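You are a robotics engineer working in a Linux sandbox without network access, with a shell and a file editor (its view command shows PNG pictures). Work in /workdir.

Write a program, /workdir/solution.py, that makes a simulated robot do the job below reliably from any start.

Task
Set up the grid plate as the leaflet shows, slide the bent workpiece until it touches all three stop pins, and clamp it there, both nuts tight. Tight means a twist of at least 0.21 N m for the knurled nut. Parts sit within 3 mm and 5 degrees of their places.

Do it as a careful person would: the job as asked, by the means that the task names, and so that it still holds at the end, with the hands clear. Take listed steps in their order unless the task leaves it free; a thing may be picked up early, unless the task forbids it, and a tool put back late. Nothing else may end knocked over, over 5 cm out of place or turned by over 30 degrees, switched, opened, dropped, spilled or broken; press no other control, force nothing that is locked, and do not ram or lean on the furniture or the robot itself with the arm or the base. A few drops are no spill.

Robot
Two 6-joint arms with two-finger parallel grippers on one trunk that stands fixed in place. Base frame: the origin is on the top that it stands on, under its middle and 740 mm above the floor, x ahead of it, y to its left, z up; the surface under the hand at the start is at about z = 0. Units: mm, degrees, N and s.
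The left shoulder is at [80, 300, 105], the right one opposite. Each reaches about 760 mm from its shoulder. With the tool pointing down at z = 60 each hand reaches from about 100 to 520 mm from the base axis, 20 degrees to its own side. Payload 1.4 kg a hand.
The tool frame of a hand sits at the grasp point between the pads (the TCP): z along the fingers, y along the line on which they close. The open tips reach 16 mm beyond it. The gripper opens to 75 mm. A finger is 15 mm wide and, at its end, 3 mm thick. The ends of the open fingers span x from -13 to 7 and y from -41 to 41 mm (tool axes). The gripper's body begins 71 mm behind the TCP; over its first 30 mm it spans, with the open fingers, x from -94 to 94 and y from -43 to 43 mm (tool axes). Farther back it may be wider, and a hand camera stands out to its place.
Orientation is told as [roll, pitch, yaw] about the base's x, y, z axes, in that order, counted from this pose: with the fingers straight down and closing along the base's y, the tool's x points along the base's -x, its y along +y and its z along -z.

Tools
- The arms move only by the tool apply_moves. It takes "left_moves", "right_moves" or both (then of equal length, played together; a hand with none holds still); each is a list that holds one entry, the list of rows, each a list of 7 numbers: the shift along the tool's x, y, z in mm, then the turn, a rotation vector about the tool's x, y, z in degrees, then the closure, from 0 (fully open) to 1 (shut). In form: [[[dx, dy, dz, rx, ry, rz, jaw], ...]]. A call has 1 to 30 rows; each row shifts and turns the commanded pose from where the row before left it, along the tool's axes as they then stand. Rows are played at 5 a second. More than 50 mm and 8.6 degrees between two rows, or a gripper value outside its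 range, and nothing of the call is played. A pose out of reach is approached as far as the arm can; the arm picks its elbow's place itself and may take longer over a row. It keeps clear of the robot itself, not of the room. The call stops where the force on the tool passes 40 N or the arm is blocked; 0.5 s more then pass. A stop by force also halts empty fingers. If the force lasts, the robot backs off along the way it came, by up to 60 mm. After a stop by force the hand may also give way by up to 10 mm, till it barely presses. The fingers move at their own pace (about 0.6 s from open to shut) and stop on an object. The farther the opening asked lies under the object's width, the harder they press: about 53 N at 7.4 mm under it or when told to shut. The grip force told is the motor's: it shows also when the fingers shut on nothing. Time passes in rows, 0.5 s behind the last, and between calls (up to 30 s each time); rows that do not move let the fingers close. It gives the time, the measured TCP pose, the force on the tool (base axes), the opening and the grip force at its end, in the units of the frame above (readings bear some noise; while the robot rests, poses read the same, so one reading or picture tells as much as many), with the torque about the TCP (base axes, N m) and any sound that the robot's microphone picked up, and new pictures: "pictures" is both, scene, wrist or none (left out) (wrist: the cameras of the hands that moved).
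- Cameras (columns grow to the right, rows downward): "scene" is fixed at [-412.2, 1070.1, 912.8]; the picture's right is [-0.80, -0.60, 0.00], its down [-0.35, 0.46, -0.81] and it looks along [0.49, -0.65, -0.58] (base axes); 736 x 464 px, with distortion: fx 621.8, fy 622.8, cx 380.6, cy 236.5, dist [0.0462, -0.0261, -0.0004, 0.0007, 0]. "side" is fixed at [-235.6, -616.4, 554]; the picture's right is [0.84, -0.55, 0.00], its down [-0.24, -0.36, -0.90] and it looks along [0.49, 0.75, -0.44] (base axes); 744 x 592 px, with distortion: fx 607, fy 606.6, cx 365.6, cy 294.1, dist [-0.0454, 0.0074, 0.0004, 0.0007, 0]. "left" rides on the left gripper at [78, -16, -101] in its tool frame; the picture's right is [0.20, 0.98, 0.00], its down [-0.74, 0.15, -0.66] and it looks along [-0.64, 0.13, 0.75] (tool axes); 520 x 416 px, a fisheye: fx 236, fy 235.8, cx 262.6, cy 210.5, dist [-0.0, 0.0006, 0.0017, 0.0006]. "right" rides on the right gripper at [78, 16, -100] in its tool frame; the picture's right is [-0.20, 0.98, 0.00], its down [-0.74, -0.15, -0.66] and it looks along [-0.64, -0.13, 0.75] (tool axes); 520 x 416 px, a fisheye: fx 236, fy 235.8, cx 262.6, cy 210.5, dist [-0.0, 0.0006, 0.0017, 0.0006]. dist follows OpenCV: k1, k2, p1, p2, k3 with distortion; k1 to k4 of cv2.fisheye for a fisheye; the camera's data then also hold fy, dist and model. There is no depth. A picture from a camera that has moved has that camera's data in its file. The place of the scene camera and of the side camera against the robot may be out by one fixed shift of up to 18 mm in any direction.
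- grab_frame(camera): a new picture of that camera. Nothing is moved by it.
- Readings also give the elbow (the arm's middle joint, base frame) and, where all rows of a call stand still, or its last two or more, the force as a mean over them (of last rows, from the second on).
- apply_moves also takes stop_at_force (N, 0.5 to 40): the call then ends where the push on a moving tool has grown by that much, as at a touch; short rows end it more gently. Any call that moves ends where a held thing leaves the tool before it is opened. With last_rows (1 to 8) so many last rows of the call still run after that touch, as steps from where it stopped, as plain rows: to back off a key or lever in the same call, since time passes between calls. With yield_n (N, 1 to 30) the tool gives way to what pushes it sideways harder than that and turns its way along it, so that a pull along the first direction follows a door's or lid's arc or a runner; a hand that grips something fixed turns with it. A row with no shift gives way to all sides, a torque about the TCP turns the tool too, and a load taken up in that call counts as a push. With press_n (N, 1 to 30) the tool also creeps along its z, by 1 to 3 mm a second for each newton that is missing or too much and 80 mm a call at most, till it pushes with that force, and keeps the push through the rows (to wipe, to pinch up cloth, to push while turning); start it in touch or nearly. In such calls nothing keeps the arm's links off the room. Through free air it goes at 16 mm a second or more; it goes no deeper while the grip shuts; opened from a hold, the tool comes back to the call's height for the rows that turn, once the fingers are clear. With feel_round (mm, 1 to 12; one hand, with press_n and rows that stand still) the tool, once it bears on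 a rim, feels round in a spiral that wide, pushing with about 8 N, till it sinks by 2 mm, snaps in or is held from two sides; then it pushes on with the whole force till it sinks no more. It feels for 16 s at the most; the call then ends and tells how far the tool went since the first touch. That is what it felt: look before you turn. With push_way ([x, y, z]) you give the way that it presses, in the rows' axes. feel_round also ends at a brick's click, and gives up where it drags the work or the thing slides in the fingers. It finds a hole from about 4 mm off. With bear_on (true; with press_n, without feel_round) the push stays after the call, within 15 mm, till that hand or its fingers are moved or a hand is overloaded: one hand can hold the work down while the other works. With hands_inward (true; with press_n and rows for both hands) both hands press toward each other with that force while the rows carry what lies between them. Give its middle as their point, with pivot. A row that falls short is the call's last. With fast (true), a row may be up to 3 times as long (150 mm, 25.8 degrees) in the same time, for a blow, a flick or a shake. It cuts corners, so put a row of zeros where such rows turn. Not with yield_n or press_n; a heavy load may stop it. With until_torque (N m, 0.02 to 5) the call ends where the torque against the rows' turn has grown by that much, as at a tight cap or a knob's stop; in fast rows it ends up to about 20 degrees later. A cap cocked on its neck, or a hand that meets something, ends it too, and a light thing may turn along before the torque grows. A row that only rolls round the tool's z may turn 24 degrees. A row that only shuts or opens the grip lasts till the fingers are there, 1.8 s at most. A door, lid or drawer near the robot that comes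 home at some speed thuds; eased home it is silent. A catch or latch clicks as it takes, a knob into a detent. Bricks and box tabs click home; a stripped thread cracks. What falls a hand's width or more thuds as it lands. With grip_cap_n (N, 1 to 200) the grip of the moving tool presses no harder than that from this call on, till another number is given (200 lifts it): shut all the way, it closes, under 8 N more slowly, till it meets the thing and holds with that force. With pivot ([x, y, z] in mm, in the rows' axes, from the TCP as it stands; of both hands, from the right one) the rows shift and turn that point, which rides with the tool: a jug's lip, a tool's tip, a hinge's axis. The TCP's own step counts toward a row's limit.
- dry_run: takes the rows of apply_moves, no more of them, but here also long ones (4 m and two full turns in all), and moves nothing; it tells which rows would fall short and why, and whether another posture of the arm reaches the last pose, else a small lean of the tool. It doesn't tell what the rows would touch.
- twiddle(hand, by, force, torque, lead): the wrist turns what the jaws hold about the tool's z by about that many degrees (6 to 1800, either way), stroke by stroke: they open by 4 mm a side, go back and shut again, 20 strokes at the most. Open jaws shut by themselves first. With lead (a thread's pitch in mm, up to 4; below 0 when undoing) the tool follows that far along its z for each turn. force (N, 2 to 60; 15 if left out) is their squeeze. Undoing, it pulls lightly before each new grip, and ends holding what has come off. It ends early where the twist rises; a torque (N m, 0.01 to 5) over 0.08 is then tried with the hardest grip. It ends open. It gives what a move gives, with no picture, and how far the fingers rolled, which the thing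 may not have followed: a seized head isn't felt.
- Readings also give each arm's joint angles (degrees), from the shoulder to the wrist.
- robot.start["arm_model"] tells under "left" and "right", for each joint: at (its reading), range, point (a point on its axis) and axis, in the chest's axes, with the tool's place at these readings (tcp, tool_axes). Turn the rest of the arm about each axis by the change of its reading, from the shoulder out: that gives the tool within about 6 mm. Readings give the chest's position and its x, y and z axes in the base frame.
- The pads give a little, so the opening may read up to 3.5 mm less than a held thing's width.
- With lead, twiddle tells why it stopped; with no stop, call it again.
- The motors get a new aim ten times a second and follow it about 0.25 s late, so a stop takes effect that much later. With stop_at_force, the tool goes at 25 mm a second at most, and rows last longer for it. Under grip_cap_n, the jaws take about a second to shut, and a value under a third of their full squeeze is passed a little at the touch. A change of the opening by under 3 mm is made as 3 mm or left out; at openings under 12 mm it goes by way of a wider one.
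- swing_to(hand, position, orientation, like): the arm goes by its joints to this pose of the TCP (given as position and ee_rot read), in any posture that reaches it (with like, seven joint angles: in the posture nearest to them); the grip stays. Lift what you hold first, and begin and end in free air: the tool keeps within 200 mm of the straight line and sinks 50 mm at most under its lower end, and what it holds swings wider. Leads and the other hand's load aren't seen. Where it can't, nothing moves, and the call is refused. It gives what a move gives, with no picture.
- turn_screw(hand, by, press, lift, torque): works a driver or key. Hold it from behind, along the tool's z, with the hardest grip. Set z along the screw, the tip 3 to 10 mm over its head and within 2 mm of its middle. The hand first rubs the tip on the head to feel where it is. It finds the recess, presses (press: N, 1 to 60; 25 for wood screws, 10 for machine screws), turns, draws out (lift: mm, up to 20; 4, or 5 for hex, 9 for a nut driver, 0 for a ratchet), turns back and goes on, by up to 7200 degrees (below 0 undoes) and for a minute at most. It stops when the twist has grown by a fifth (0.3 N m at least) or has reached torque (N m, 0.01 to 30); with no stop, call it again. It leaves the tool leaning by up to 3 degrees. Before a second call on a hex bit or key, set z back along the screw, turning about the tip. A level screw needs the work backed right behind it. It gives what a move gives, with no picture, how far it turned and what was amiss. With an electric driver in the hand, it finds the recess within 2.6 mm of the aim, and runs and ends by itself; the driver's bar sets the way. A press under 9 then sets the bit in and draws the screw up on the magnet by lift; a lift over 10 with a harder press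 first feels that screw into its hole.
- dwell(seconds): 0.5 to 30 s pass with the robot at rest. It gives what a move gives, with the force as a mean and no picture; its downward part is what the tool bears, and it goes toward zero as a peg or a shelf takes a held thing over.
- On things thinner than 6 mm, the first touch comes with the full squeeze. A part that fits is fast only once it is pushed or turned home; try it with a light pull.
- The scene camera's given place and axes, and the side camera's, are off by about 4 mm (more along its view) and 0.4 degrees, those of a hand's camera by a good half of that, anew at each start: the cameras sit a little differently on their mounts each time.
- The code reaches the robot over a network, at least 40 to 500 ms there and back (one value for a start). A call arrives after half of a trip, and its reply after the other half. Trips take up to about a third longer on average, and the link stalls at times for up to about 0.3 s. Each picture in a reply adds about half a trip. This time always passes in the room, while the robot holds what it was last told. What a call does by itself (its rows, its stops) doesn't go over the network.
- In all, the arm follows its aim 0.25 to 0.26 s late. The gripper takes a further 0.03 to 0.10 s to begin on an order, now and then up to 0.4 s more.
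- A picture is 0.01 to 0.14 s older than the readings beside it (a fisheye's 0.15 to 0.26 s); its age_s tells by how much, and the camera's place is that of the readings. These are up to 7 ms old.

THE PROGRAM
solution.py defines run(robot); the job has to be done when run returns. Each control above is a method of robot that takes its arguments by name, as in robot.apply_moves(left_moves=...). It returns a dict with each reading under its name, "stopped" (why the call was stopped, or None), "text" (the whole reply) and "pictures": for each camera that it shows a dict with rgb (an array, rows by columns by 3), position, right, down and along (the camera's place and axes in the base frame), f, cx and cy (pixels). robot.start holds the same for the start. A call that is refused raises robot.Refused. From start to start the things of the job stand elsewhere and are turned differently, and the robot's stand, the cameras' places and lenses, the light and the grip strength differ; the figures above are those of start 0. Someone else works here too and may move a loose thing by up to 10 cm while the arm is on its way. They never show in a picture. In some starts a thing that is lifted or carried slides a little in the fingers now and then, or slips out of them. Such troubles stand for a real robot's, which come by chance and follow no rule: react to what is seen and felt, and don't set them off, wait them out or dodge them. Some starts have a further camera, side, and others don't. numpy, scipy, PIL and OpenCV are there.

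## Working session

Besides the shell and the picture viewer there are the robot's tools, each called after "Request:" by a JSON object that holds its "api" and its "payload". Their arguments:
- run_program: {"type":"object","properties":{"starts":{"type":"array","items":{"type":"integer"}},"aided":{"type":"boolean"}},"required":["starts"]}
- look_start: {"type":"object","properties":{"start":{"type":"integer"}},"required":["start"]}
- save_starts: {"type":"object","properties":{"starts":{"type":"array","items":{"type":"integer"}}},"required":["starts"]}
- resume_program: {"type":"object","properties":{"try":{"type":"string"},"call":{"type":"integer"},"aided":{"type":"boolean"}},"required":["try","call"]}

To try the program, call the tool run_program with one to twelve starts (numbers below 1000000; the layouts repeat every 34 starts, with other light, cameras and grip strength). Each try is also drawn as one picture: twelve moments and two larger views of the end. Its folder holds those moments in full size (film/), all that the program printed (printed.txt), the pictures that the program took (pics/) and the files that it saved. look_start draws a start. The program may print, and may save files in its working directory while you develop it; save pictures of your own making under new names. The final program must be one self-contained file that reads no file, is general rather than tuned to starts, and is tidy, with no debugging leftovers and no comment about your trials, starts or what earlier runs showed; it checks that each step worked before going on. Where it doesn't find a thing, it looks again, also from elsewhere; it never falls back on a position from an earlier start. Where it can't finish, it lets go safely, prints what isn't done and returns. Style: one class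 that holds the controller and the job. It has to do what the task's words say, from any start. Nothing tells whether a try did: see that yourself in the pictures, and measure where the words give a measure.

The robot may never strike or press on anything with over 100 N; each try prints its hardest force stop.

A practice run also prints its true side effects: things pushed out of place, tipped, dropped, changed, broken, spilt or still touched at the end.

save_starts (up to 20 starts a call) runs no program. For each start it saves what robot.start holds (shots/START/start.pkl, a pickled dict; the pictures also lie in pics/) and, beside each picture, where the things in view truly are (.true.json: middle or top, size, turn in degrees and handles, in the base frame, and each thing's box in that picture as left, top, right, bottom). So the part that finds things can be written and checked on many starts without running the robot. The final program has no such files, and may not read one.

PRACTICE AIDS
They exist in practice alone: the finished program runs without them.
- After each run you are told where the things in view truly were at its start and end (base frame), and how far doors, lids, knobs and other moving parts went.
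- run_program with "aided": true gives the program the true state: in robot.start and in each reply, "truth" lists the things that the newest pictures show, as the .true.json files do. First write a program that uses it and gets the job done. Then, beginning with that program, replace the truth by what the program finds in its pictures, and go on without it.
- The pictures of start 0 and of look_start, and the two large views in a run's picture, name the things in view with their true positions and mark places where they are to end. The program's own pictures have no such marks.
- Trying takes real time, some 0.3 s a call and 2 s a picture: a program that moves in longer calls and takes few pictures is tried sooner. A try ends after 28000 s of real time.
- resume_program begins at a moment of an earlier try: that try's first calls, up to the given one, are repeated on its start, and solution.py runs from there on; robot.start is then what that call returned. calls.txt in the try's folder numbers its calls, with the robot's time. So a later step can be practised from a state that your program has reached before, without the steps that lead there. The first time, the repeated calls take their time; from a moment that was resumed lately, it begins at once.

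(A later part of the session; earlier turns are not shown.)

```bash
cd /workdir && ls && wc -l src/*.py
```

```text
build.py
dev_log.py
dev_off.py
dev_run.py
dev_util.py
exp1.py
exp2.py
exp3.py
exp4.py
exp5.py
exp6.py
exp7.py
exp_base.py
kin.py
lint.py
pics
runs
shots
show.py
solution.py
src
start0
t_body.py
t_chk.py
t_close.py
t_close2.py
t_col.py
t_dim.py
t_fing.py
t_fing2.py
t_geo.py
t_grip.py
t_holes.py
t_id.py
t_lag.py
t_lag2.py
t_lay.py
t_leaf.py
t_lock.py
t_map.py
t_model.py
t_model2.py
t_model3.py
t_model4.py
t_model5.py
t_plan.py
t_pnp.py
t_prof.py
t_rob.py
t_self.py
t_self2.py
t_self3.py
t_self4.py
t_steps.py
t_survey.py
t_track.py
tmp
   179 src/a_geo.py
   223 src/b_see.py
   265 src/b_tparts.py
   136 src/b_umap.py
    11 src/b_vjob.py
   133 src/c_arm.py
   116 src/d_cal.py
   131 src/e_plan.py
   117 src/f_find.py
   104 src/f_grasp.py
   251 src/g_act.py
   192 src/h_job.py
     4 src/z_run.py
  1862 total
```

```bash
cd /workdir && cat src/a_geo.py src/b_see.py src/b_tparts.py
```

```text
"""Sets up fixture W-22 on the grid plate and clamps the bent workpiece in it.

Units are mm and degrees. Poses are 4x4 matrices. The world frame is the base frame as the
hand cameras see it once they are calibrated on the plate's holes; the bench top is z = 0.
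"""
import cv2
import numpy as np
from scipy.ndimage import map_coordinates, maximum_filter
from scipy.optimize import least_squares
from scipy.spatial.transform import Rotation

X, Y, Z = np.eye(3)
DOWN = np.diag([-1.0, 1.0, -1.0])

# The arms. Joint angles are counted alike on both sides, from the pose with the tool down.
SIDE = {"left": 1, "right": -1}
UPPER_ARM, FOREARM, WRIST_DROP = 264.0, np.array([245.0, 0, 60]), 74.0
WRIST_TO_TCP = np.array([44.0, 0, 166.3])
JOINT_LOW = np.array([-148.0, -88, -88, -178, -88, -118])
JOINT_HIGH = np.array([148.0, 118, 85, -2, 88, 118])
FRICTION = np.array([0.27, 0.43, 0.6, 0.45, 0.45, 0.48])
JOINT_SCATTER = 0.13
JOINT_PLAY = 0.2
# An arm's unknowns: joint offsets (0:6), the tool's shift at the work pose (6:9), the turn of its camera (9:12),
# the hand's length (12), the lean of its base (13:15), its joints' sag per N m (15:19), its first joint's play (19).
ERROR_MEAN = np.array([0.0] * 12 + [0, 0, -0.6, 0.03, 0.15, 0.45, 1.0, JOINT_PLAY])
ERROR_SPREAD = np.array([1, 1, 1.2, 3, 2, 2.5] + [6.0] * 3 + [0.3] * 3 + [2, 0.4, 0.6, 0.03, 0.08, 0.2, 0.3, 0.06])
WORK_POSE = np.array([0, 15, 8, -23, 0, 0.0])
SURVEY = np.array([[5, -10, 20, -25, -35, 105], [-12, -25, 32, -8, -35, 80], [42, -10, 20, -25, -35, 100],
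                   [85, -25, 30, -10, -35, 100], [50, 5, 0, -5, 25, -95], [-22, -8, 10, -12, 30, -100]], float)
PARK = np.array([60.0, 0, 10, -18, 0, 0])
TRAVEL_GAP, HOVER, LIFT, JAW_ROOM = 18.0, 45.0, 16.0, 16.0

# The grid plate. Its frame lies on its top face at hole D3, x from column A to G, y from row 1 to 5.
PITCH, PLATE_HALF, PLATE_TOP = 40.0, np.array([148.0, 108]), 22.0
GRID = {column + str(row): np.array([PITCH * (i - 3), PITCH * (row - 3), 0])
        for i, column in enumerate("ABCDEFG") for row in range(1, 6)}
STUDS, STUD_HEIGHT, PEG_LENGTH = ("C1", "E1"), 42.0, 14.0
HOLES = np.array([at for name, at in GRID.items() if name not in STUDS])
HOLE_DEPTH_SEEN = 0.8
CORNER_MARK = np.array([[-133.5, y, 0] for y in (68, 78, 88, 94)] + [[x, 94, 0] for x in (-124, -114, -104)])

# Colours as log(red / green) and log(blue / green), with the gripper's grey at zero.
MAT_HUE = np.array([-0.33, -0.17])


class Record:
    """Named values. Two records are equal only if they are the same one."""

    def __init__(self, **values):
        vars(self).update(values)


class Unfinished(Exception):
    """A step of the job cannot be done."""


def turn(axis, angle):
    """Rotation matrices about one axis, one for each angle."""
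    a = np.radians(np.asarray(angle, float))[..., None, None]
    k = np.cross(np.eye(3), axis)
    return np.eye(3) + np.sin(a) * k + (1 - np.cos(a)) * (k @ k)


def pose(rotation=np.eye(3), position=(0, 0, 0)):
    rotation, position = np.asarray(rotation), np.asarray(position, float)
    out = np.zeros(np.broadcast_shapes(rotation.shape[:-2], position.shape[:-1]) + (4, 4))
    out[..., :3, :3], out[..., :3, 3], out[..., 3, 3] = rotation, position, 1
    return out


def nudge(change):
    """The pose of a shift and a rotation vector."""
    return pose(Rotation.from_rotvec(change[3:6], degrees=True).as_matrix(), change[:3])


def as_change(t):
    return np.concatenate([t[..., :3, 3], Rotation.from_matrix(t[..., :3, :3]).as_rotvec(degrees=True)], -1)


def steps_between(poses):
    return as_change(np.linalg.inv(poses[:-1]) @ poses[1:])


def row_lengths(steps, shift, angle):
    return np.maximum(np.linalg.norm(steps[:, :3], axis=1) / shift, np.linalg.norm(steps[:, 3:], axis=1) / angle)


def resample(rows, clock, times):
    return np.array([np.interp(times, clock, column) for column in rows.T]).T


def shifted(t, shift):
    return pose(t[..., :3, :3], t[..., :3, 3] + shift)


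def place(t, points):
    """Points given in a pose's own axes, told in the outer frame."""
    return points @ np.swapaxes(t[..., :3, :3], -1, -2) + (t[..., None, :3, 3] if t.ndim > 2 else t[:3, 3])


def unit(v):
    return v / (np.linalg.norm(v, axis=-1, keepdims=True) + 1e-12)


def chain(side, q):
    """The tool's pose, and each joint's place and axis, for joint angles q."""
    q = np.asarray(q, float)
    swing = turn(Z, q[..., 0])
    upper, fore, hand = (swing @ turn(Y, q[..., 1:n].sum(-1)) for n in (2, 3, 4))
    tool = hand @ turn(X, q[..., 4]) @ turn(Z, q[..., 5]) @ DOWN
    base = np.array([60.0, 300 * side, 105]) + 0 * q[..., :3]
    shoulder = base + 20 * swing[..., 0]
    elbow = shoulder + UPPER_ARM * upper[..., 2]
    knuckle = elbow + fore @ FOREARM
    wrist = knuckle - WRIST_DROP * hand[..., 2]
    joints = np.stack([base, shoulder, elbow, knuckle, wrist, wrist], -2)
    axes = np.stack([swing[..., 2], swing[..., 1], swing[..., 1], swing[..., 1], hand[..., 0], -tool[..., 2]], -2)
    return pose(tool, wrist + tool @ WRIST_TO_TCP), joints, axes


def joints_for(side, t):
    """Joint angles, elbow up, for tool poses; NaN where the arm is too short."""
    wrist = t[..., :3, 3] - t[..., :3, :3] @ WRIST_TO_TCP - [60, 300 * side, 105]
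    swing = np.degrees(np.arctan2(wrist[..., 1], wrist[..., 0]))
    m = turn(Z, -swing) @ t[..., :3, :3] @ DOWN
    pitch = np.arctan2(m[..., 0, 2], m[..., 2, 2])
    out = np.hypot(wrist[..., 0], wrist[..., 1]) - 20 + WRIST_DROP * np.sin(pitch)
    up = wrist[..., 2] + WRIST_DROP * np.cos(pitch)
    span, fore = np.hypot(out, up), np.linalg.norm(FOREARM)
    with np.errstate(invalid="ignore"):
        bend = np.arccos((span ** 2 - UPPER_ARM ** 2 - fore ** 2) / (2 * UPPER_ARM * fore))
    lean = np.arctan2(out, up) - np.arctan2(fore * np.sin(bend), UPPER_ARM + fore * np.cos(bend))
    elbow = bend - np.arctan2(FOREARM[0], FOREARM[2])
    rest = [lean, elbow, pitch - lean - elbow, -np.arcsin(np.clip(m[..., 1, 2], -1, 1)),
            np.arctan2(m[..., 1, 0], m[..., 1, 1])]
    return np.stack([swing, *np.degrees(rest)], -1)


def read_pose(reply, name):
    angles = Rotation.from_euler("xyz", reply[name + "_ee_rot"], degrees=True)
    return pose(angles.as_matrix() @ DOWN, reply[name + "_position"])


def camera_pose(picture):
    axes = np.array([picture["right"], picture["down"], picture["along"]]).T
    return pose(Rotation.from_matrix(axes).as_matrix(), picture["position"])


def joint_errors(errors, q, slack):
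    """How far the links truly stand from the motors' readings."""
    tool, joints, axes = chain(1, q)
    masses = [(1.4, joints[..., 1:3, :].mean(-2)), (1.0, joints[..., 2:4, :].mean(-2)), (0.5, joints[..., 4, :]),
              (0.9, tool[..., :3, 3] + tool[..., :3, :3] @ [-35, 0, -90])]
    out = errors[:6] - errors[19] * np.multiply.outer(slack, np.eye(6)[0])
    for joint in range(1, 5):
        moment = sum(9.81e-3 * mass * (at - joints[..., joint, :]) for mass, at in masses[joint - 1:])
        out = out + np.multiply.outer(errors[14 + joint] * (np.cross(Z, moment) * axes[..., joint, :]).sum(-1), np.eye(6)[joint])
    return out


def base_error(side, errors):
    """The move of a whole arm that goes with its joint offsets."""
    work = chain(side, np.array([WORK_POSE, WORK_POSE + errors[:6]]))[0][:, :3, 3]
    return pose(position=work[0]) @ nudge([*errors[6:9], *errors[13:15], 0]) @ pose(position=-work[1])


def heading(v):
    return np.degrees(np.arctan2(v[..., 1], v[..., 0]))


def mirrored(side, q):
    return q * [side, 1, 1, 1, side, side]


def effort(change):
    """About how many seconds a change of joint angles takes."""
    return np.abs(change * [1.3, 1.3, 1.3, 1, 1, 1]).max(-1) / 30


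def project(view, points, camera=None):
    """Pixels of points in a fisheye picture."""
    fx, fy, cx, cy, *k = view.lens
    camera = view.camera if camera is None else camera
    local = (points - camera[:3, 3]) @ camera[:3, :3]
    radius = np.hypot(local[..., 0], local[..., 1]) + 1e-9
    angle = np.arctan2(radius, local[..., 2])
    scale = angle * np.polyval([*k[::-1], 1], np.minimum(angle, 1.3) ** 2) / radius
    return local[..., :2] * scale[..., None] * [fx, fy] + [cx, cy]


def rays(view, pixels):
    fx, fy, cx, cy, *k = view.lens
    flat = (np.asarray(pixels, float) - [cx, cy]) / [fx, fy]
    angle = seen = np.linalg.norm(flat, axis=-1, keepdims=True)
    for _ in range(3):
        angle = seen / np.polyval([*k[::-1], 1], angle ** 2)
    return np.concatenate([unit(flat) * np.sin(angle), np.cos(angle)], -1) @ view.camera[:3, :3].T


def cast(view, ways, height):
    """Where lines of sight meet a level plane."""
    return view.camera[:3, 3] + ways * (height - view.camera[2, 3]) / np.minimum(ways[..., 2:], -0.02 * np.abs(ways).max())


def sample(image, pixels):
    pixels = np.asarray(pixels, np.float32)
    grid = pixels.reshape(-1, pixels.shape[-2], 2)
    values = cv2.remap(image, grid, None, cv2.INTER_LINEAR)
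    return values.reshape(pixels.shape[:-1] + image.shape[2:])


def box(low, high):
    return np.array([[x, y, z] for x in (low[0], high[0]) for y in (low[1], high[1]) for z in (low[2], high[2])], float)


def finger_slice(depth):
    """A finger's front, back and thickness at a distance from its tip."""
    return 6.15, -3.5 - 0.85 * depth + 0.002 * depth ** 2, 3.05 + 0.11 * depth + 0.0035 * depth ** 2


def hand_pieces(width):
    """Convex pieces, by their corners in the tool's frame, that cover what the camera sees of its hand."""
    finger = np.array([[x, width / 2 + y, 16 - depth] for depth in (0, 20, 45, 69)
                       for front, back, thick in [finger_slice(depth)]
                       for x, y in ((front, 0), (front, thick), (back, 0), (back, 3))])
    half = max(50, width / 2 + 38)
    return [finger, finger * [1, -1, 1], box((-60, -half, -95), (5, half, -66)), box((-73, -30, -170), (-15, 30, -90))]


def cover(view, pieces, grow=0):
    """The mask of the pixels that convex pieces cover."""
    mask = np.zeros(view.rgb.shape[:2], np.uint8)
    for corners in pieces:
        ring = corners[cv2.convexHull(project(view, corners).astype(np.float32), returnPoints=False)[:, 0]]
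        edge = np.linspace(ring, np.roll(ring, -1, 0), 6, endpoint=False, axis=1).reshape(-1, 3)
        cv2.fillPoly(mask, [np.round(project(view, edge)).astype(np.int32)], 1)
    return cv2.dilate(mask, np.ones((2 * grow + 1,) * 2, np.uint8)) > 0


def masked(view, hidden):
    return Record(**{**vars(view), "free": view.free & ~hidden})


def peak_offset(before, peak, after):
    return np.clip(0.5 * (before - after) / np.minimum(before - 2 * peak + after, -1e-9), -1, 1)


def hole_map(view, camera, half, step=1.0):
    """How much each spot of the plane z = 0 looks like a hole, and whether it is in sight."""
    xs, ys = (np.arange(-h, h + step / 2, step) for h in half)
    pixels = project(view, np.stack(np.broadcast_arrays(xs, ys[:, None], 0.0), -1), camera)
    span = np.arange(-int(10 / step), int(10 / step) + 1) * step
    radius = np.hypot(span, span[:, None])
    face, bore = (radius > 6.8) & (radius < 9.5), (radius > 2.5) & (radius < 5.6)
    score = cv2.filter2D(sample(view.light, pixels), -1, (face / face.sum() - bore / bore.sum()).astype(np.float32))
    bare = sample((view.free & view.grey).astype(np.float32), pixels)
    return score * (cv2.filter2D(bare, -1, (face / face.sum()).astype(np.float32)) > 0.9)


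def resect(view, camera, points, pixels, trust):
    """The camera pose that puts points on their pixels, and each point's miss. With trust it keeps its heading."""
    pivot = pose(position=points.mean(0))

    def moved(x):
        return pivot @ nudge(x) @ np.linalg.inv(pivot) @ camera

    def misses(x):
        return np.concatenate([(project(view, points, moved(x)) - pixels).ravel(), x * np.repeat([0.004, trust], 3)])

    fit = least_squares(misses, np.zeros(6), loss="soft_l1", f_scale=0.4)
    return moved(fit.x), np.linalg.norm(fit.fun[:-6].reshape(-1, 2), axis=1), fit.jac, pivot


def track_holes(view, camera, holes, reaches, trust=0.004):
    """Refines a camera pose in the plate's frame on the holes that are found within each reach in turn."""
    half = np.abs(holes[:, :2]).max(0) + 30
    for reach in reaches:
        score, points, found = hole_map(view, camera, half), [], []
        for hole in holes:
            x, y = (hole[:2] + half).astype(int)
            patch = score[y - reach:y + reach + 1, x - reach:x + reach + 1]
            j, i = np.unravel_index(patch.argmax(), patch.shape)
            if patch[j, i] > 0.16 and 0 < min(i, j) and max(i, j) < 2 * reach and patch[j - 1:j + 2, i - 1:i + 2].min() > 0:
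                points.append(hole)
                found.append(hole + [i - reach + peak_offset(*patch[j, i - 1:i + 2]),
                                     j - reach + peak_offset(*patch[j - 1:j + 2, i]), 0])
        if len(points) < 5:
            return None
        points, pixels = np.array(points), project(view, np.array(found), camera)
        camera, miss, _, _ = resect(view, camera, points, pixels, trust)
        good = miss < max(0.8, 2.5 * np.median(miss))
        camera, miss, jacobian, pivot = resect(view, camera, points[good], pixels[good], trust)
    return Record(camera=camera, holes=points[good], pixels=pixels[good], miss=np.sqrt(np.mean(miss ** 2)),
                  jacobian=jacobian, pivot=pivot)


def lock_lattice(view):
    """The camera's pose against some hole of the plate, from a picture and a rough pose alone."""
    middle = cast(view, view.camera[:3, 2], PLATE_TOP)
    half, step = (390, 390), 1.5
    camera = shifted(view.camera, -middle)
    score = hole_map(view, camera, half, step)
    spots = np.argwhere((score > 0.2) & (score == cv2.dilate(score, np.ones((15, 15)))))[:, ::-1] * step - half
    gaps = spots[:, None] - spots
    next_to = np.abs(np.linalg.norm(gaps, axis=-1) - PITCH) < 5.5
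    ways = (np.exp(4j * np.arctan2(gaps[..., 1], gaps[..., 0])) * next_to).sum(1)
    merit = np.abs(ways) + 0.2 * next_to @ np.abs(ways)
    lattice = PITCH * np.array([[x, y, 0] for x in range(-6, 7) for y in range(-6, 7)])
    for seed in np.argsort(-merit)[:2]:
        if np.abs(ways[seed]) < 2.5:
            break
        frame = pose(turn(Z, np.degrees(np.angle(ways[seed] + next_to[seed] @ ways)) / 4), [*spots[seed], 0])
        fix = Record(camera=np.linalg.inv(frame) @ camera)
        for radius, reaches in ((60, (10,)), (100, (8,)), (170, (7,)), (280, (6, 3))):
            fix = fix and track_holes(view, fix.camera, lattice[np.linalg.norm(lattice, axis=1) < radius], reaches)
        if fix and len(fix.holes) >= 9 and fix.miss < 0.6:
            return fix
    return None


def name_holes(view, fix):
    """Scores for each way in which the plate could lie on a lattice, with the camera's pose in its frame."""
    rim = np.array([[x, y, 0] for x in np.linspace(-1, 1, 13) for y in np.linspace(-1, 1, 9) if max(abs(x), abs(y)) == 1])
    green = np.where(view.free, view.mat * 2.0 - 1, 0).astype(np.float32)
< truncated lines 326-391 >
...per, joints[..., 1:3, :].mean(-2)), (32, 42, 160)),
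            solid(pose(fore, joints[..., 2, :]) @ pose(position=(125, 0, 50)), (155, 48, 45)),
            solid(pose(wrist, joints[..., 4, :]), (50, 36, 60)),
            solid(tool @ pose(position=(0, 0, -95)), (95, 70, 42)),
            solid(tool @ pose(position=(-20, 0, -20)), (30, 55, 38))]


MAST = [solid(pose(), (0, 0, 58), 52), solid(pose(), (0, 0, 110), 37),
        solid(pose(turn(Y, -22), (-90, 0, 320)), (0, 0, 260), 32)]

FEET = MAST[:1] + [solid(pose(position=(60, 300 * side, 0)), (38, 102, 3)) for side in (1, -1)]
HAND_EXTREMES = np.array([(x, 0, z, 1) for x, z in ((6.15, 16), (-3.5, 16), (-91, -55), (94, -98), (81, -117))]).T

def lathe(*profile, sides=24):
    """The corners of a turned piece from its (radius, height) pairs."""
    circle = turn(Z, np.arange(sides) * 360 / sides)[:, :, 0]
    return np.vstack([circle * radius + height * Z for radius, height in profile])


def ramp(value, low, high):
    return np.clip((value - low) / (high - low), 0, 1)


def tint(view, colour):
    """How well each pixel of a picture shows a colour, from 0 to 1."""
    if colour not in view.tints:
        red, blue = view.hue[..., 0], view.hue[..., 1]
        plain = ramp(np.hypot(red - MAT_HUE[0], blue - MAT_HUE[1]), 0.12, 0.24) * ramp(np.hypot(red, blue), 0.34, 0.24)
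        shade = cv2.GaussianBlur(view.light, (0, 0), 0.7) - view.mat_light
        view.tints[colour] = {
            "blue": lambda: ramp(blue - red, 0.4, 0.7) * ramp(blue, 0.05, 0.25),
            "brass": lambda: ramp(blue, -0.32, -0.55) * ramp(red + 0.2 * blue, 0.35, 0.2),
            "orange": lambda: ramp(red + 0.2 * blue, 0.25, 0.5),
            "black": lambda: np.maximum(plain * ramp(shade, 0.5, 0.2), ramp(shade, -0.55, -0.9) * ramp(np.hypot(red, blue), 0.5, 0.35)),
            "steel": lambda: plain,
            "white": lambda: plain * ramp(shade, 0.3, 0.7),
            "mat": lambda: cv2.erode(view.mat.view(np.uint8), np.ones((2, 2))),
            "any": lambda: ramp(np.hypot(red - MAT_HUE[0], blue - MAT_HUE[1]), 0.12, 0.24),
        }[colour]().astype(np.float32)
    return view.tints[colour]


def grasp_table(closing, headings, anchors, depths, contact):
    """Tool poses in a part's frame that close on its contact points, and their costs."""
    rotations = (turn(closing, np.arange(-180, 180, 7.5))[:, None] @ turn(Z, headings) @ DOWN).reshape(-1, 3, 3)
    tools = np.concatenate([pose(rotations, anchor - rotations @ [1 - depth / 4, 0, 16 - depth])
                            for anchor in np.array(anchors, float) for depth in depths])
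    x, _, z = np.moveaxis(place(np.linalg.inv(tools), np.array(contact, float)), -1, 0)
    front, back, _ = finger_slice(16 - z)
    held = (z < 15) & (z > -14) & (x < front - 1) & (x > back + 1)
    length = np.sqrt(12 * sum(np.ma.array(v, mask=~held).var(1).filled(0) for v in (x, z)))
    bite = np.max(np.where(held, 16 - z, 0), 1)
    good = length > 5
    return tools[good], 8 / length[good] + 8 / bite[good]


def part_kind(name, pieces, bores, width, grasps, stances, closing=None):
    """A kind of part: its convex pieces with their colours, its bores (x, y, top, radius), how it is gripped,
    and how it can lie on the bench (turn, cost of leaving it so). Turned parts have no closing way of their own."""
    corners, solids, balls = np.vstack([points for _, points in pieces]), [], []
    for _, points in pieces:
        low, high = points.min(0), points.max(0)
        half, radius = (high - low) / 2, 0.0
        if closing is None:
            half, radius = half * Z, half[0]
        solids.append(solid(pose(position=(low + high) / 2), half, radius))
        rim = [np.linspace(a, b, int((b - a) / 18) + 2) for a, b in zip(low, high)]
        balls += [(x, y, z, 1) for x in rim[0] for y in rim[1] for z in rim[2]]
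    stances = [(pose(rotation, -(corners @ rotation.T)[:, 2].min() * Z), cost) for rotation, cost in stances]
    return Record(name=name, pieces=pieces, bores=bores, width=width, grasps=grasps[0], grasp_costs=grasps[1],
                  stances=stances, closing=closing, corners=corners, solids=solids, balls=np.array(balls),
                  colour=pieces[0][0], size=np.linalg.norm(np.ptp(corners, axis=0)),
                  middle=(pieces[0][1].min(0) + pieces[0][1].max(0)) / 2,
                  spins=pose(turn(Z, np.arange(0, 360, 15 if closing is None else 360))))


def round_grasps(low, high, heights):
    return grasp_table(Y, [0], np.outer(heights, Z), (4, 6, 9, 12), np.outer(np.arange(low, high + 0.1), Z))


UPRIGHT, FLIPPED, LYING = turn(Y, [0, 180, 90])
PEG = lathe((3.8, 0), (4.8, 1), (4.8, PEG_LENGTH))
STRAP_SIDE = ((-13, 0), (-13, 10), (22, 10), (46, 4), (46, 0))
PAD = part_kind("pad", [("blue", lathe((12.8, 14), (12.8, 28.1), (11.9, 29))), ("any", PEG)], [], 26,
                round_grasps(14, 28, (19, 21.5, 24)), [(UPRIGHT, 4), (FLIPPED, 0), (LYING, 1)])
PIN = part_kind("pin", [("brass", lathe((7.85, 14), (7.85, 54.4), (6.3, 56))), ("brass", PEG)], [], 16,
                round_grasps(14, 54, (26, 36, 46)), [(UPRIGHT, 12), (LYING, 3)])
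SLEEVE = part_kind("sleeve", [("black", lathe((8.7, 0), (9.45, 0.7), (9.45, 16.3), (8.7, 17)))], [(0, 0, 17, 4.8)], 18.7,
                   round_grasps(1, 16, (7, 10)), [(UPRIGHT, 0), (LYING, 6)])
NUT = part_kind("nut", [("black", lathe((14.7, 5), (14.7, 17))), ("black", lathe((8, 0), (8, 5)))], [(0, 0, 17, 4.2)], 29.5,
                round_grasps(5, 17, (11,)), [(UPRIGHT, 0), (FLIPPED, 0), (LYING, 3)])
STRAP = part_kind("strap", [("orange", np.array([[x, y, z] for x in (-11.0, 11) for y, z in STRAP_SIDE]))], [(0, 0, 10, 4.8)], 22,
                  grasp_table(X, [90, -90], [(0, 3, 5)], (2, 3, 4.5, 7),
                              [(0, y, z) for y in range(-12, 23, 2) for z in range(1, 10, 2)]),
                  [(UPRIGHT, 0), (FLIPPED, 0), (turn(X, 90), 6)], X)
WORKPIECE = part_kind("workpiece", [("steel", box((-70, -45, 0), (70, 45, 2))), ("steel", box((-70, 43, 0), (70, 45, 34)))],
                      [(-50, 10, 2, 4.5), (50, 10, 2, 4.5)], 2,
                      grasp_table(Y, [0, 180], [(0, 44, 22)], (6, 11), [(x, 44, z) for x in range(-24, 25, 3) for z in range(4, 35, 3)]),
                      [(UPRIGHT, 0)], Y)


KINDS = (WORKPIECE, PAD, PIN, STRAP, NUT, SLEEVE)


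def new_part(kind, at, score):
    """A part: its pose, how well it was recognised, its pose in the hand that holds it, and the hole that is its home."""
    return Record(kind=kind, at=at, score=score, grip=None, home=None)


def alike(kind):
    return [other for other in KINDS if other.colour == kind.colour]


def twist(kind, a, b):
    """The angle between two poses of a part, as far as it can be told."""
    if kind.closing is not None:
        return np.linalg.norm(as_change(np.linalg.inv(a) @ b)[3:])
    along = a[:3, 2] @ b[:3, 2]
    return np.degrees(np.arccos(np.clip(abs(along) if kind is SLEEVE else along, -1, 1)))


def distinct(guesses, angle, count):
    """The first few guesses that differ in kind or by more than an angle."""
    out = []
    for guess in guesses:
        if len(out) == count or guess.score < 0.05:
            break
        if all(guess.kind is not other.kind or twist(guess.kind, guess.at, other.at) > angle for other in out):
            out.append(guess)
    return out


def leans(part):
    return max(part.at[2, :3] @ stance[2, :3] for stance, _ in part.kind.stances) < 0.99 and (
        part.kind.closing is not None or 0.14 < abs(part.at[2, 2]) < 0.99)


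def resting_spread(part, spread, height=2):
    """How far a part that rests on something may be from its pose: shifts and turns."""
    even = part.kind.closing is None and abs(part.at[2, 2]) > 0.9
    return [spread, spread, height, 0.7, 0.7, 1 if even else 2 * spread]


def part_pieces(part):
    return [place(part.at, corners) for _, corners in part.kind.pieces]


def middle(part):
    return place(part.at, part.kind.middle)


def part_solids(part):
    return [solid(part.at @ shape.at, shape.half, shape.radius) for shape in part.kind.solids]


def load_balls(part):
    return np.c_[place(part.grip, part.kind.balls[:, :3]), part.kind.balls[:, 3]]


def hover(tools):
    """Where the open fingers come from on their way to a grasp."""
    return shifted(tools, HOVER * unit(Z - tools[..., :3, 2]))


def squared(kind, grip, anchor):
    """A part's pose in the hand once the shut fingers have squared and centred it."""
    way = grip[1, :3]
    want = unit(way * [1, 1, 0]) if kind.closing is None else kind.closing * np.sign(way @ kind.closing)
    rotation = grip[:3, :3] @ Rotation.from_rotvec(np.cross(want, way)).as_matrix()
    return pose(rotation, place(grip, anchor) * [1, 0, 1] - rotation @ anchor)


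def outline(view, kind, at):
    """Points on a thing's outline and on the rims of its bores, their normals in the picture, and the colour inside."""
    rings, out = [], []
    for colour, corners in kind.pieces:
        corners = place(at, corners)
        ring = corners[cv2.convexHull(project(view, corners).astype(np.float32), returnPoints=False)[:, 0]]
        rings.append((colour, ring))
    facing = at[:3, 2] @ unit(view.camera[:3, 3] - at[:3, 3])
    for x, y, top, radius in kind.bores if abs(facing) > 0.35 else ():
        rings.append((None, place(at, lathe((radius, top * (facing > 0))) + [x, y, 0])))
    traced = []
    for colour, ring in rings:
        ring = np.vstack([ring, ring[:1]])
        length = np.r_[0, np.cumsum(np.linalg.norm(np.diff(project(view, ring), axis=0), axis=1) + 1e-6)]
        stops = np.linspace(0, length[-1], int(np.clip(length[-1] / 2, 12, 110)), endpoint=False)
        points, ahead = (resample(ring, length, (stops + extra) % length[-1]) for extra in (0, 0.3))
        pixels = project(view, points)
        normals = unit(project(view, ahead) - pixels)[:, ::-1] * [1, -1]
        traced.append((colour, points, pixels, normals * np.sign(((pixels - pixels.mean(0)) * normals).sum())))
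    for colour, points, pixels, normals in traced:
        keep = np.all([sample(view.free.view(np.uint8), pixels + normals * d) > 0 for d in (-1.5, 2.5)], 0)
        for other, _, around, _ in traced[:len(kind.pieces)]:
            if around is not pixels and (colour or other is not None and around is not traced[0][2]):
                polygon = around.astype(np.float32)
                keep &= np.array([cv2.pointPolygonTest(polygon, p, True) < -0.3 for p in (pixels + normals).tolist()])
        if keep.any():
            out.append((colour, points[keep], pixels[keep], normals[keep]))
    return out


def find_edges(view, colour, pixels, normals, reach):
    """How far along each normal the nearest fitting edge lies, and how sure that is."""
    along = np.arange(-reach - 2, reach + 2.1, 0.5)
    line = pixels[:, None] + normals[:, None] * along[:, None]
    side = normals[:, None, ::-1] * [0.8, -0.8]
    colours = np.sqrt(sum(sample(view.rgb.astype(np.float32), line + k * side) for k in (-1, 0, 1)) / 3)
    steps = np.array([values[:, 6:-2] - values[:, 2:-6] for values in (colours, colours ** 3.6)])
    strength, sharp = np.sqrt(steps.mean(-1) ** 2 + 9 * steps.var(-1))
    score = strength / (strength + 1.0)
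    if colour:
        match = sample(tint(view, colour), line)
        inside, outside = match[:, :-8], match[:, 8:]
        score = score * (0.15 + inside) * (1.2 - outside * (colour != "steel" or reach > 2.5))
    best = np.clip((score * (1 - 0.35 * (along[4:-4] / reach) ** 2)).argmax(1), 1, score.shape[1] - 2)
    sure = np.minimum(score[np.arange(len(best)), best] / 0.4, 1)
    for values in (strength, sharp, sharp, sharp):
        around = np.take_along_axis(values, best[:, None] + [-1, 0, 1], 1)
        best = np.clip(best + around.argmax(1) - 1, 1, score.shape[1] - 2)
    around = np.take_along_axis(sharp, best[:, None] + [-1, 0, 1], 1)
    return along[best + 4] + 0.5 * peak_offset(*around.T), sure * (around.argmax(1) == 1)


def fit_outline(views, kind, at, frame, spread, reaches):
    """Moves a thing, by shifts and turns in a frame's axes that are likely within a spread, till its outline fits."""
    x, spread, local = np.zeros(7), np.r_[spread, 0.35], np.linalg.inv(frame) @ at
    quality, error = 0.0, spread
    for reach in reaches:
        now, rows, misses, weights = frame @ nudge(x), [], [], []
        for view in views:
            for colour, points, pixels, normals in outline(view, kind, now @ local):
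                offset, sure = find_edges(view, colour, pixels, normals, reach)
                moves = np.concatenate([np.broadcast_to(frame[:3, :3].T[:, None], (3, len(points), 3)),
                                        np.radians(np.cross(frame[:3, :3].T[:, None], points - now[:3, 3]))])
                slopes = ((project(view, points + 0.1 * moves) - pixels) * normals).sum(-1).T / 0.1
                rows.append(np.c_[slopes, np.full(len(points), 1.0 if colour else -1.0)])
                misses.append(offset - rows[-1][:, 6] * x[6])
                weights.append(sure)
        if not rows:
            break
        rows, misses, weights, step = np.vstack(rows), np.concatenate(misses), np.concatenate(weights), np.zeros(7)
        for scale in (reach, reach / 2, max(reach / 4, 0.5), max(reach / 4, 0.5)):
            trust = weights / (1 + ((misses - rows @ step) / scale) ** 2) / 0.8 ** 2
            normal = rows.T @ (rows * trust[:, None]) + np.diag(spread ** -2.0)
            step = np.linalg.solve(normal, rows.T @ (trust * misses) - x / spread ** 2)
        x = x + step
        quality = np.sum(np.sqrt(weights) * (np.abs(misses - rows @ step) < 1.0)) / max(len(misses), 20)
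        error = np.sqrt(np.diag(np.linalg.inv(normal)))
    return Record(at=frame @ nudge(x) @ local, quality=quality, change=x, error=error)



def cheapest_chain(table, stop_costs, grasp_costs, holder):
    """The cost and the (stop, arm, grasp) steps of the best way to stop 0, from stop 1 or from an arm's last grasp.
    The table holds the cost of each stop for each arm and grasp."""
    to_go, rounds = np.where(np.arange(len(table)), np.inf, 0.0), []
    for _ in range(4):
        leaving = table + to_go[:, None, None]
        taking = (table + leaving.min(0) + grasp_costs).reshape(len(table), -1)
        rounds.append((leaving, taking))
        to_go = np.r_[0, (taking.min(1) + stop_costs)[1:]]
    if holder is None:
        total, hold = taking[1].min(), divmod(taking[1].argmin(), table.shape[2])
        steps = [(1, *hold)]
    else:
        steps, hold = [], (holder, table.shape[2] - 1)
        total = leaving[:, hold[0], hold[1]].min()
    if not np.isfinite(total):
        return total, []
    for k in range(3, -1, -1):
        stop = rounds[k][0][:, hold[0], hold[1]].argmin()
        steps.append((stop, *hold))
        if stop == 0:
            return total, steps
        hold = divmod(rounds[k - 1][1][stop].argmin(), table.shape[2])
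        steps.append((stop, *hold))
```

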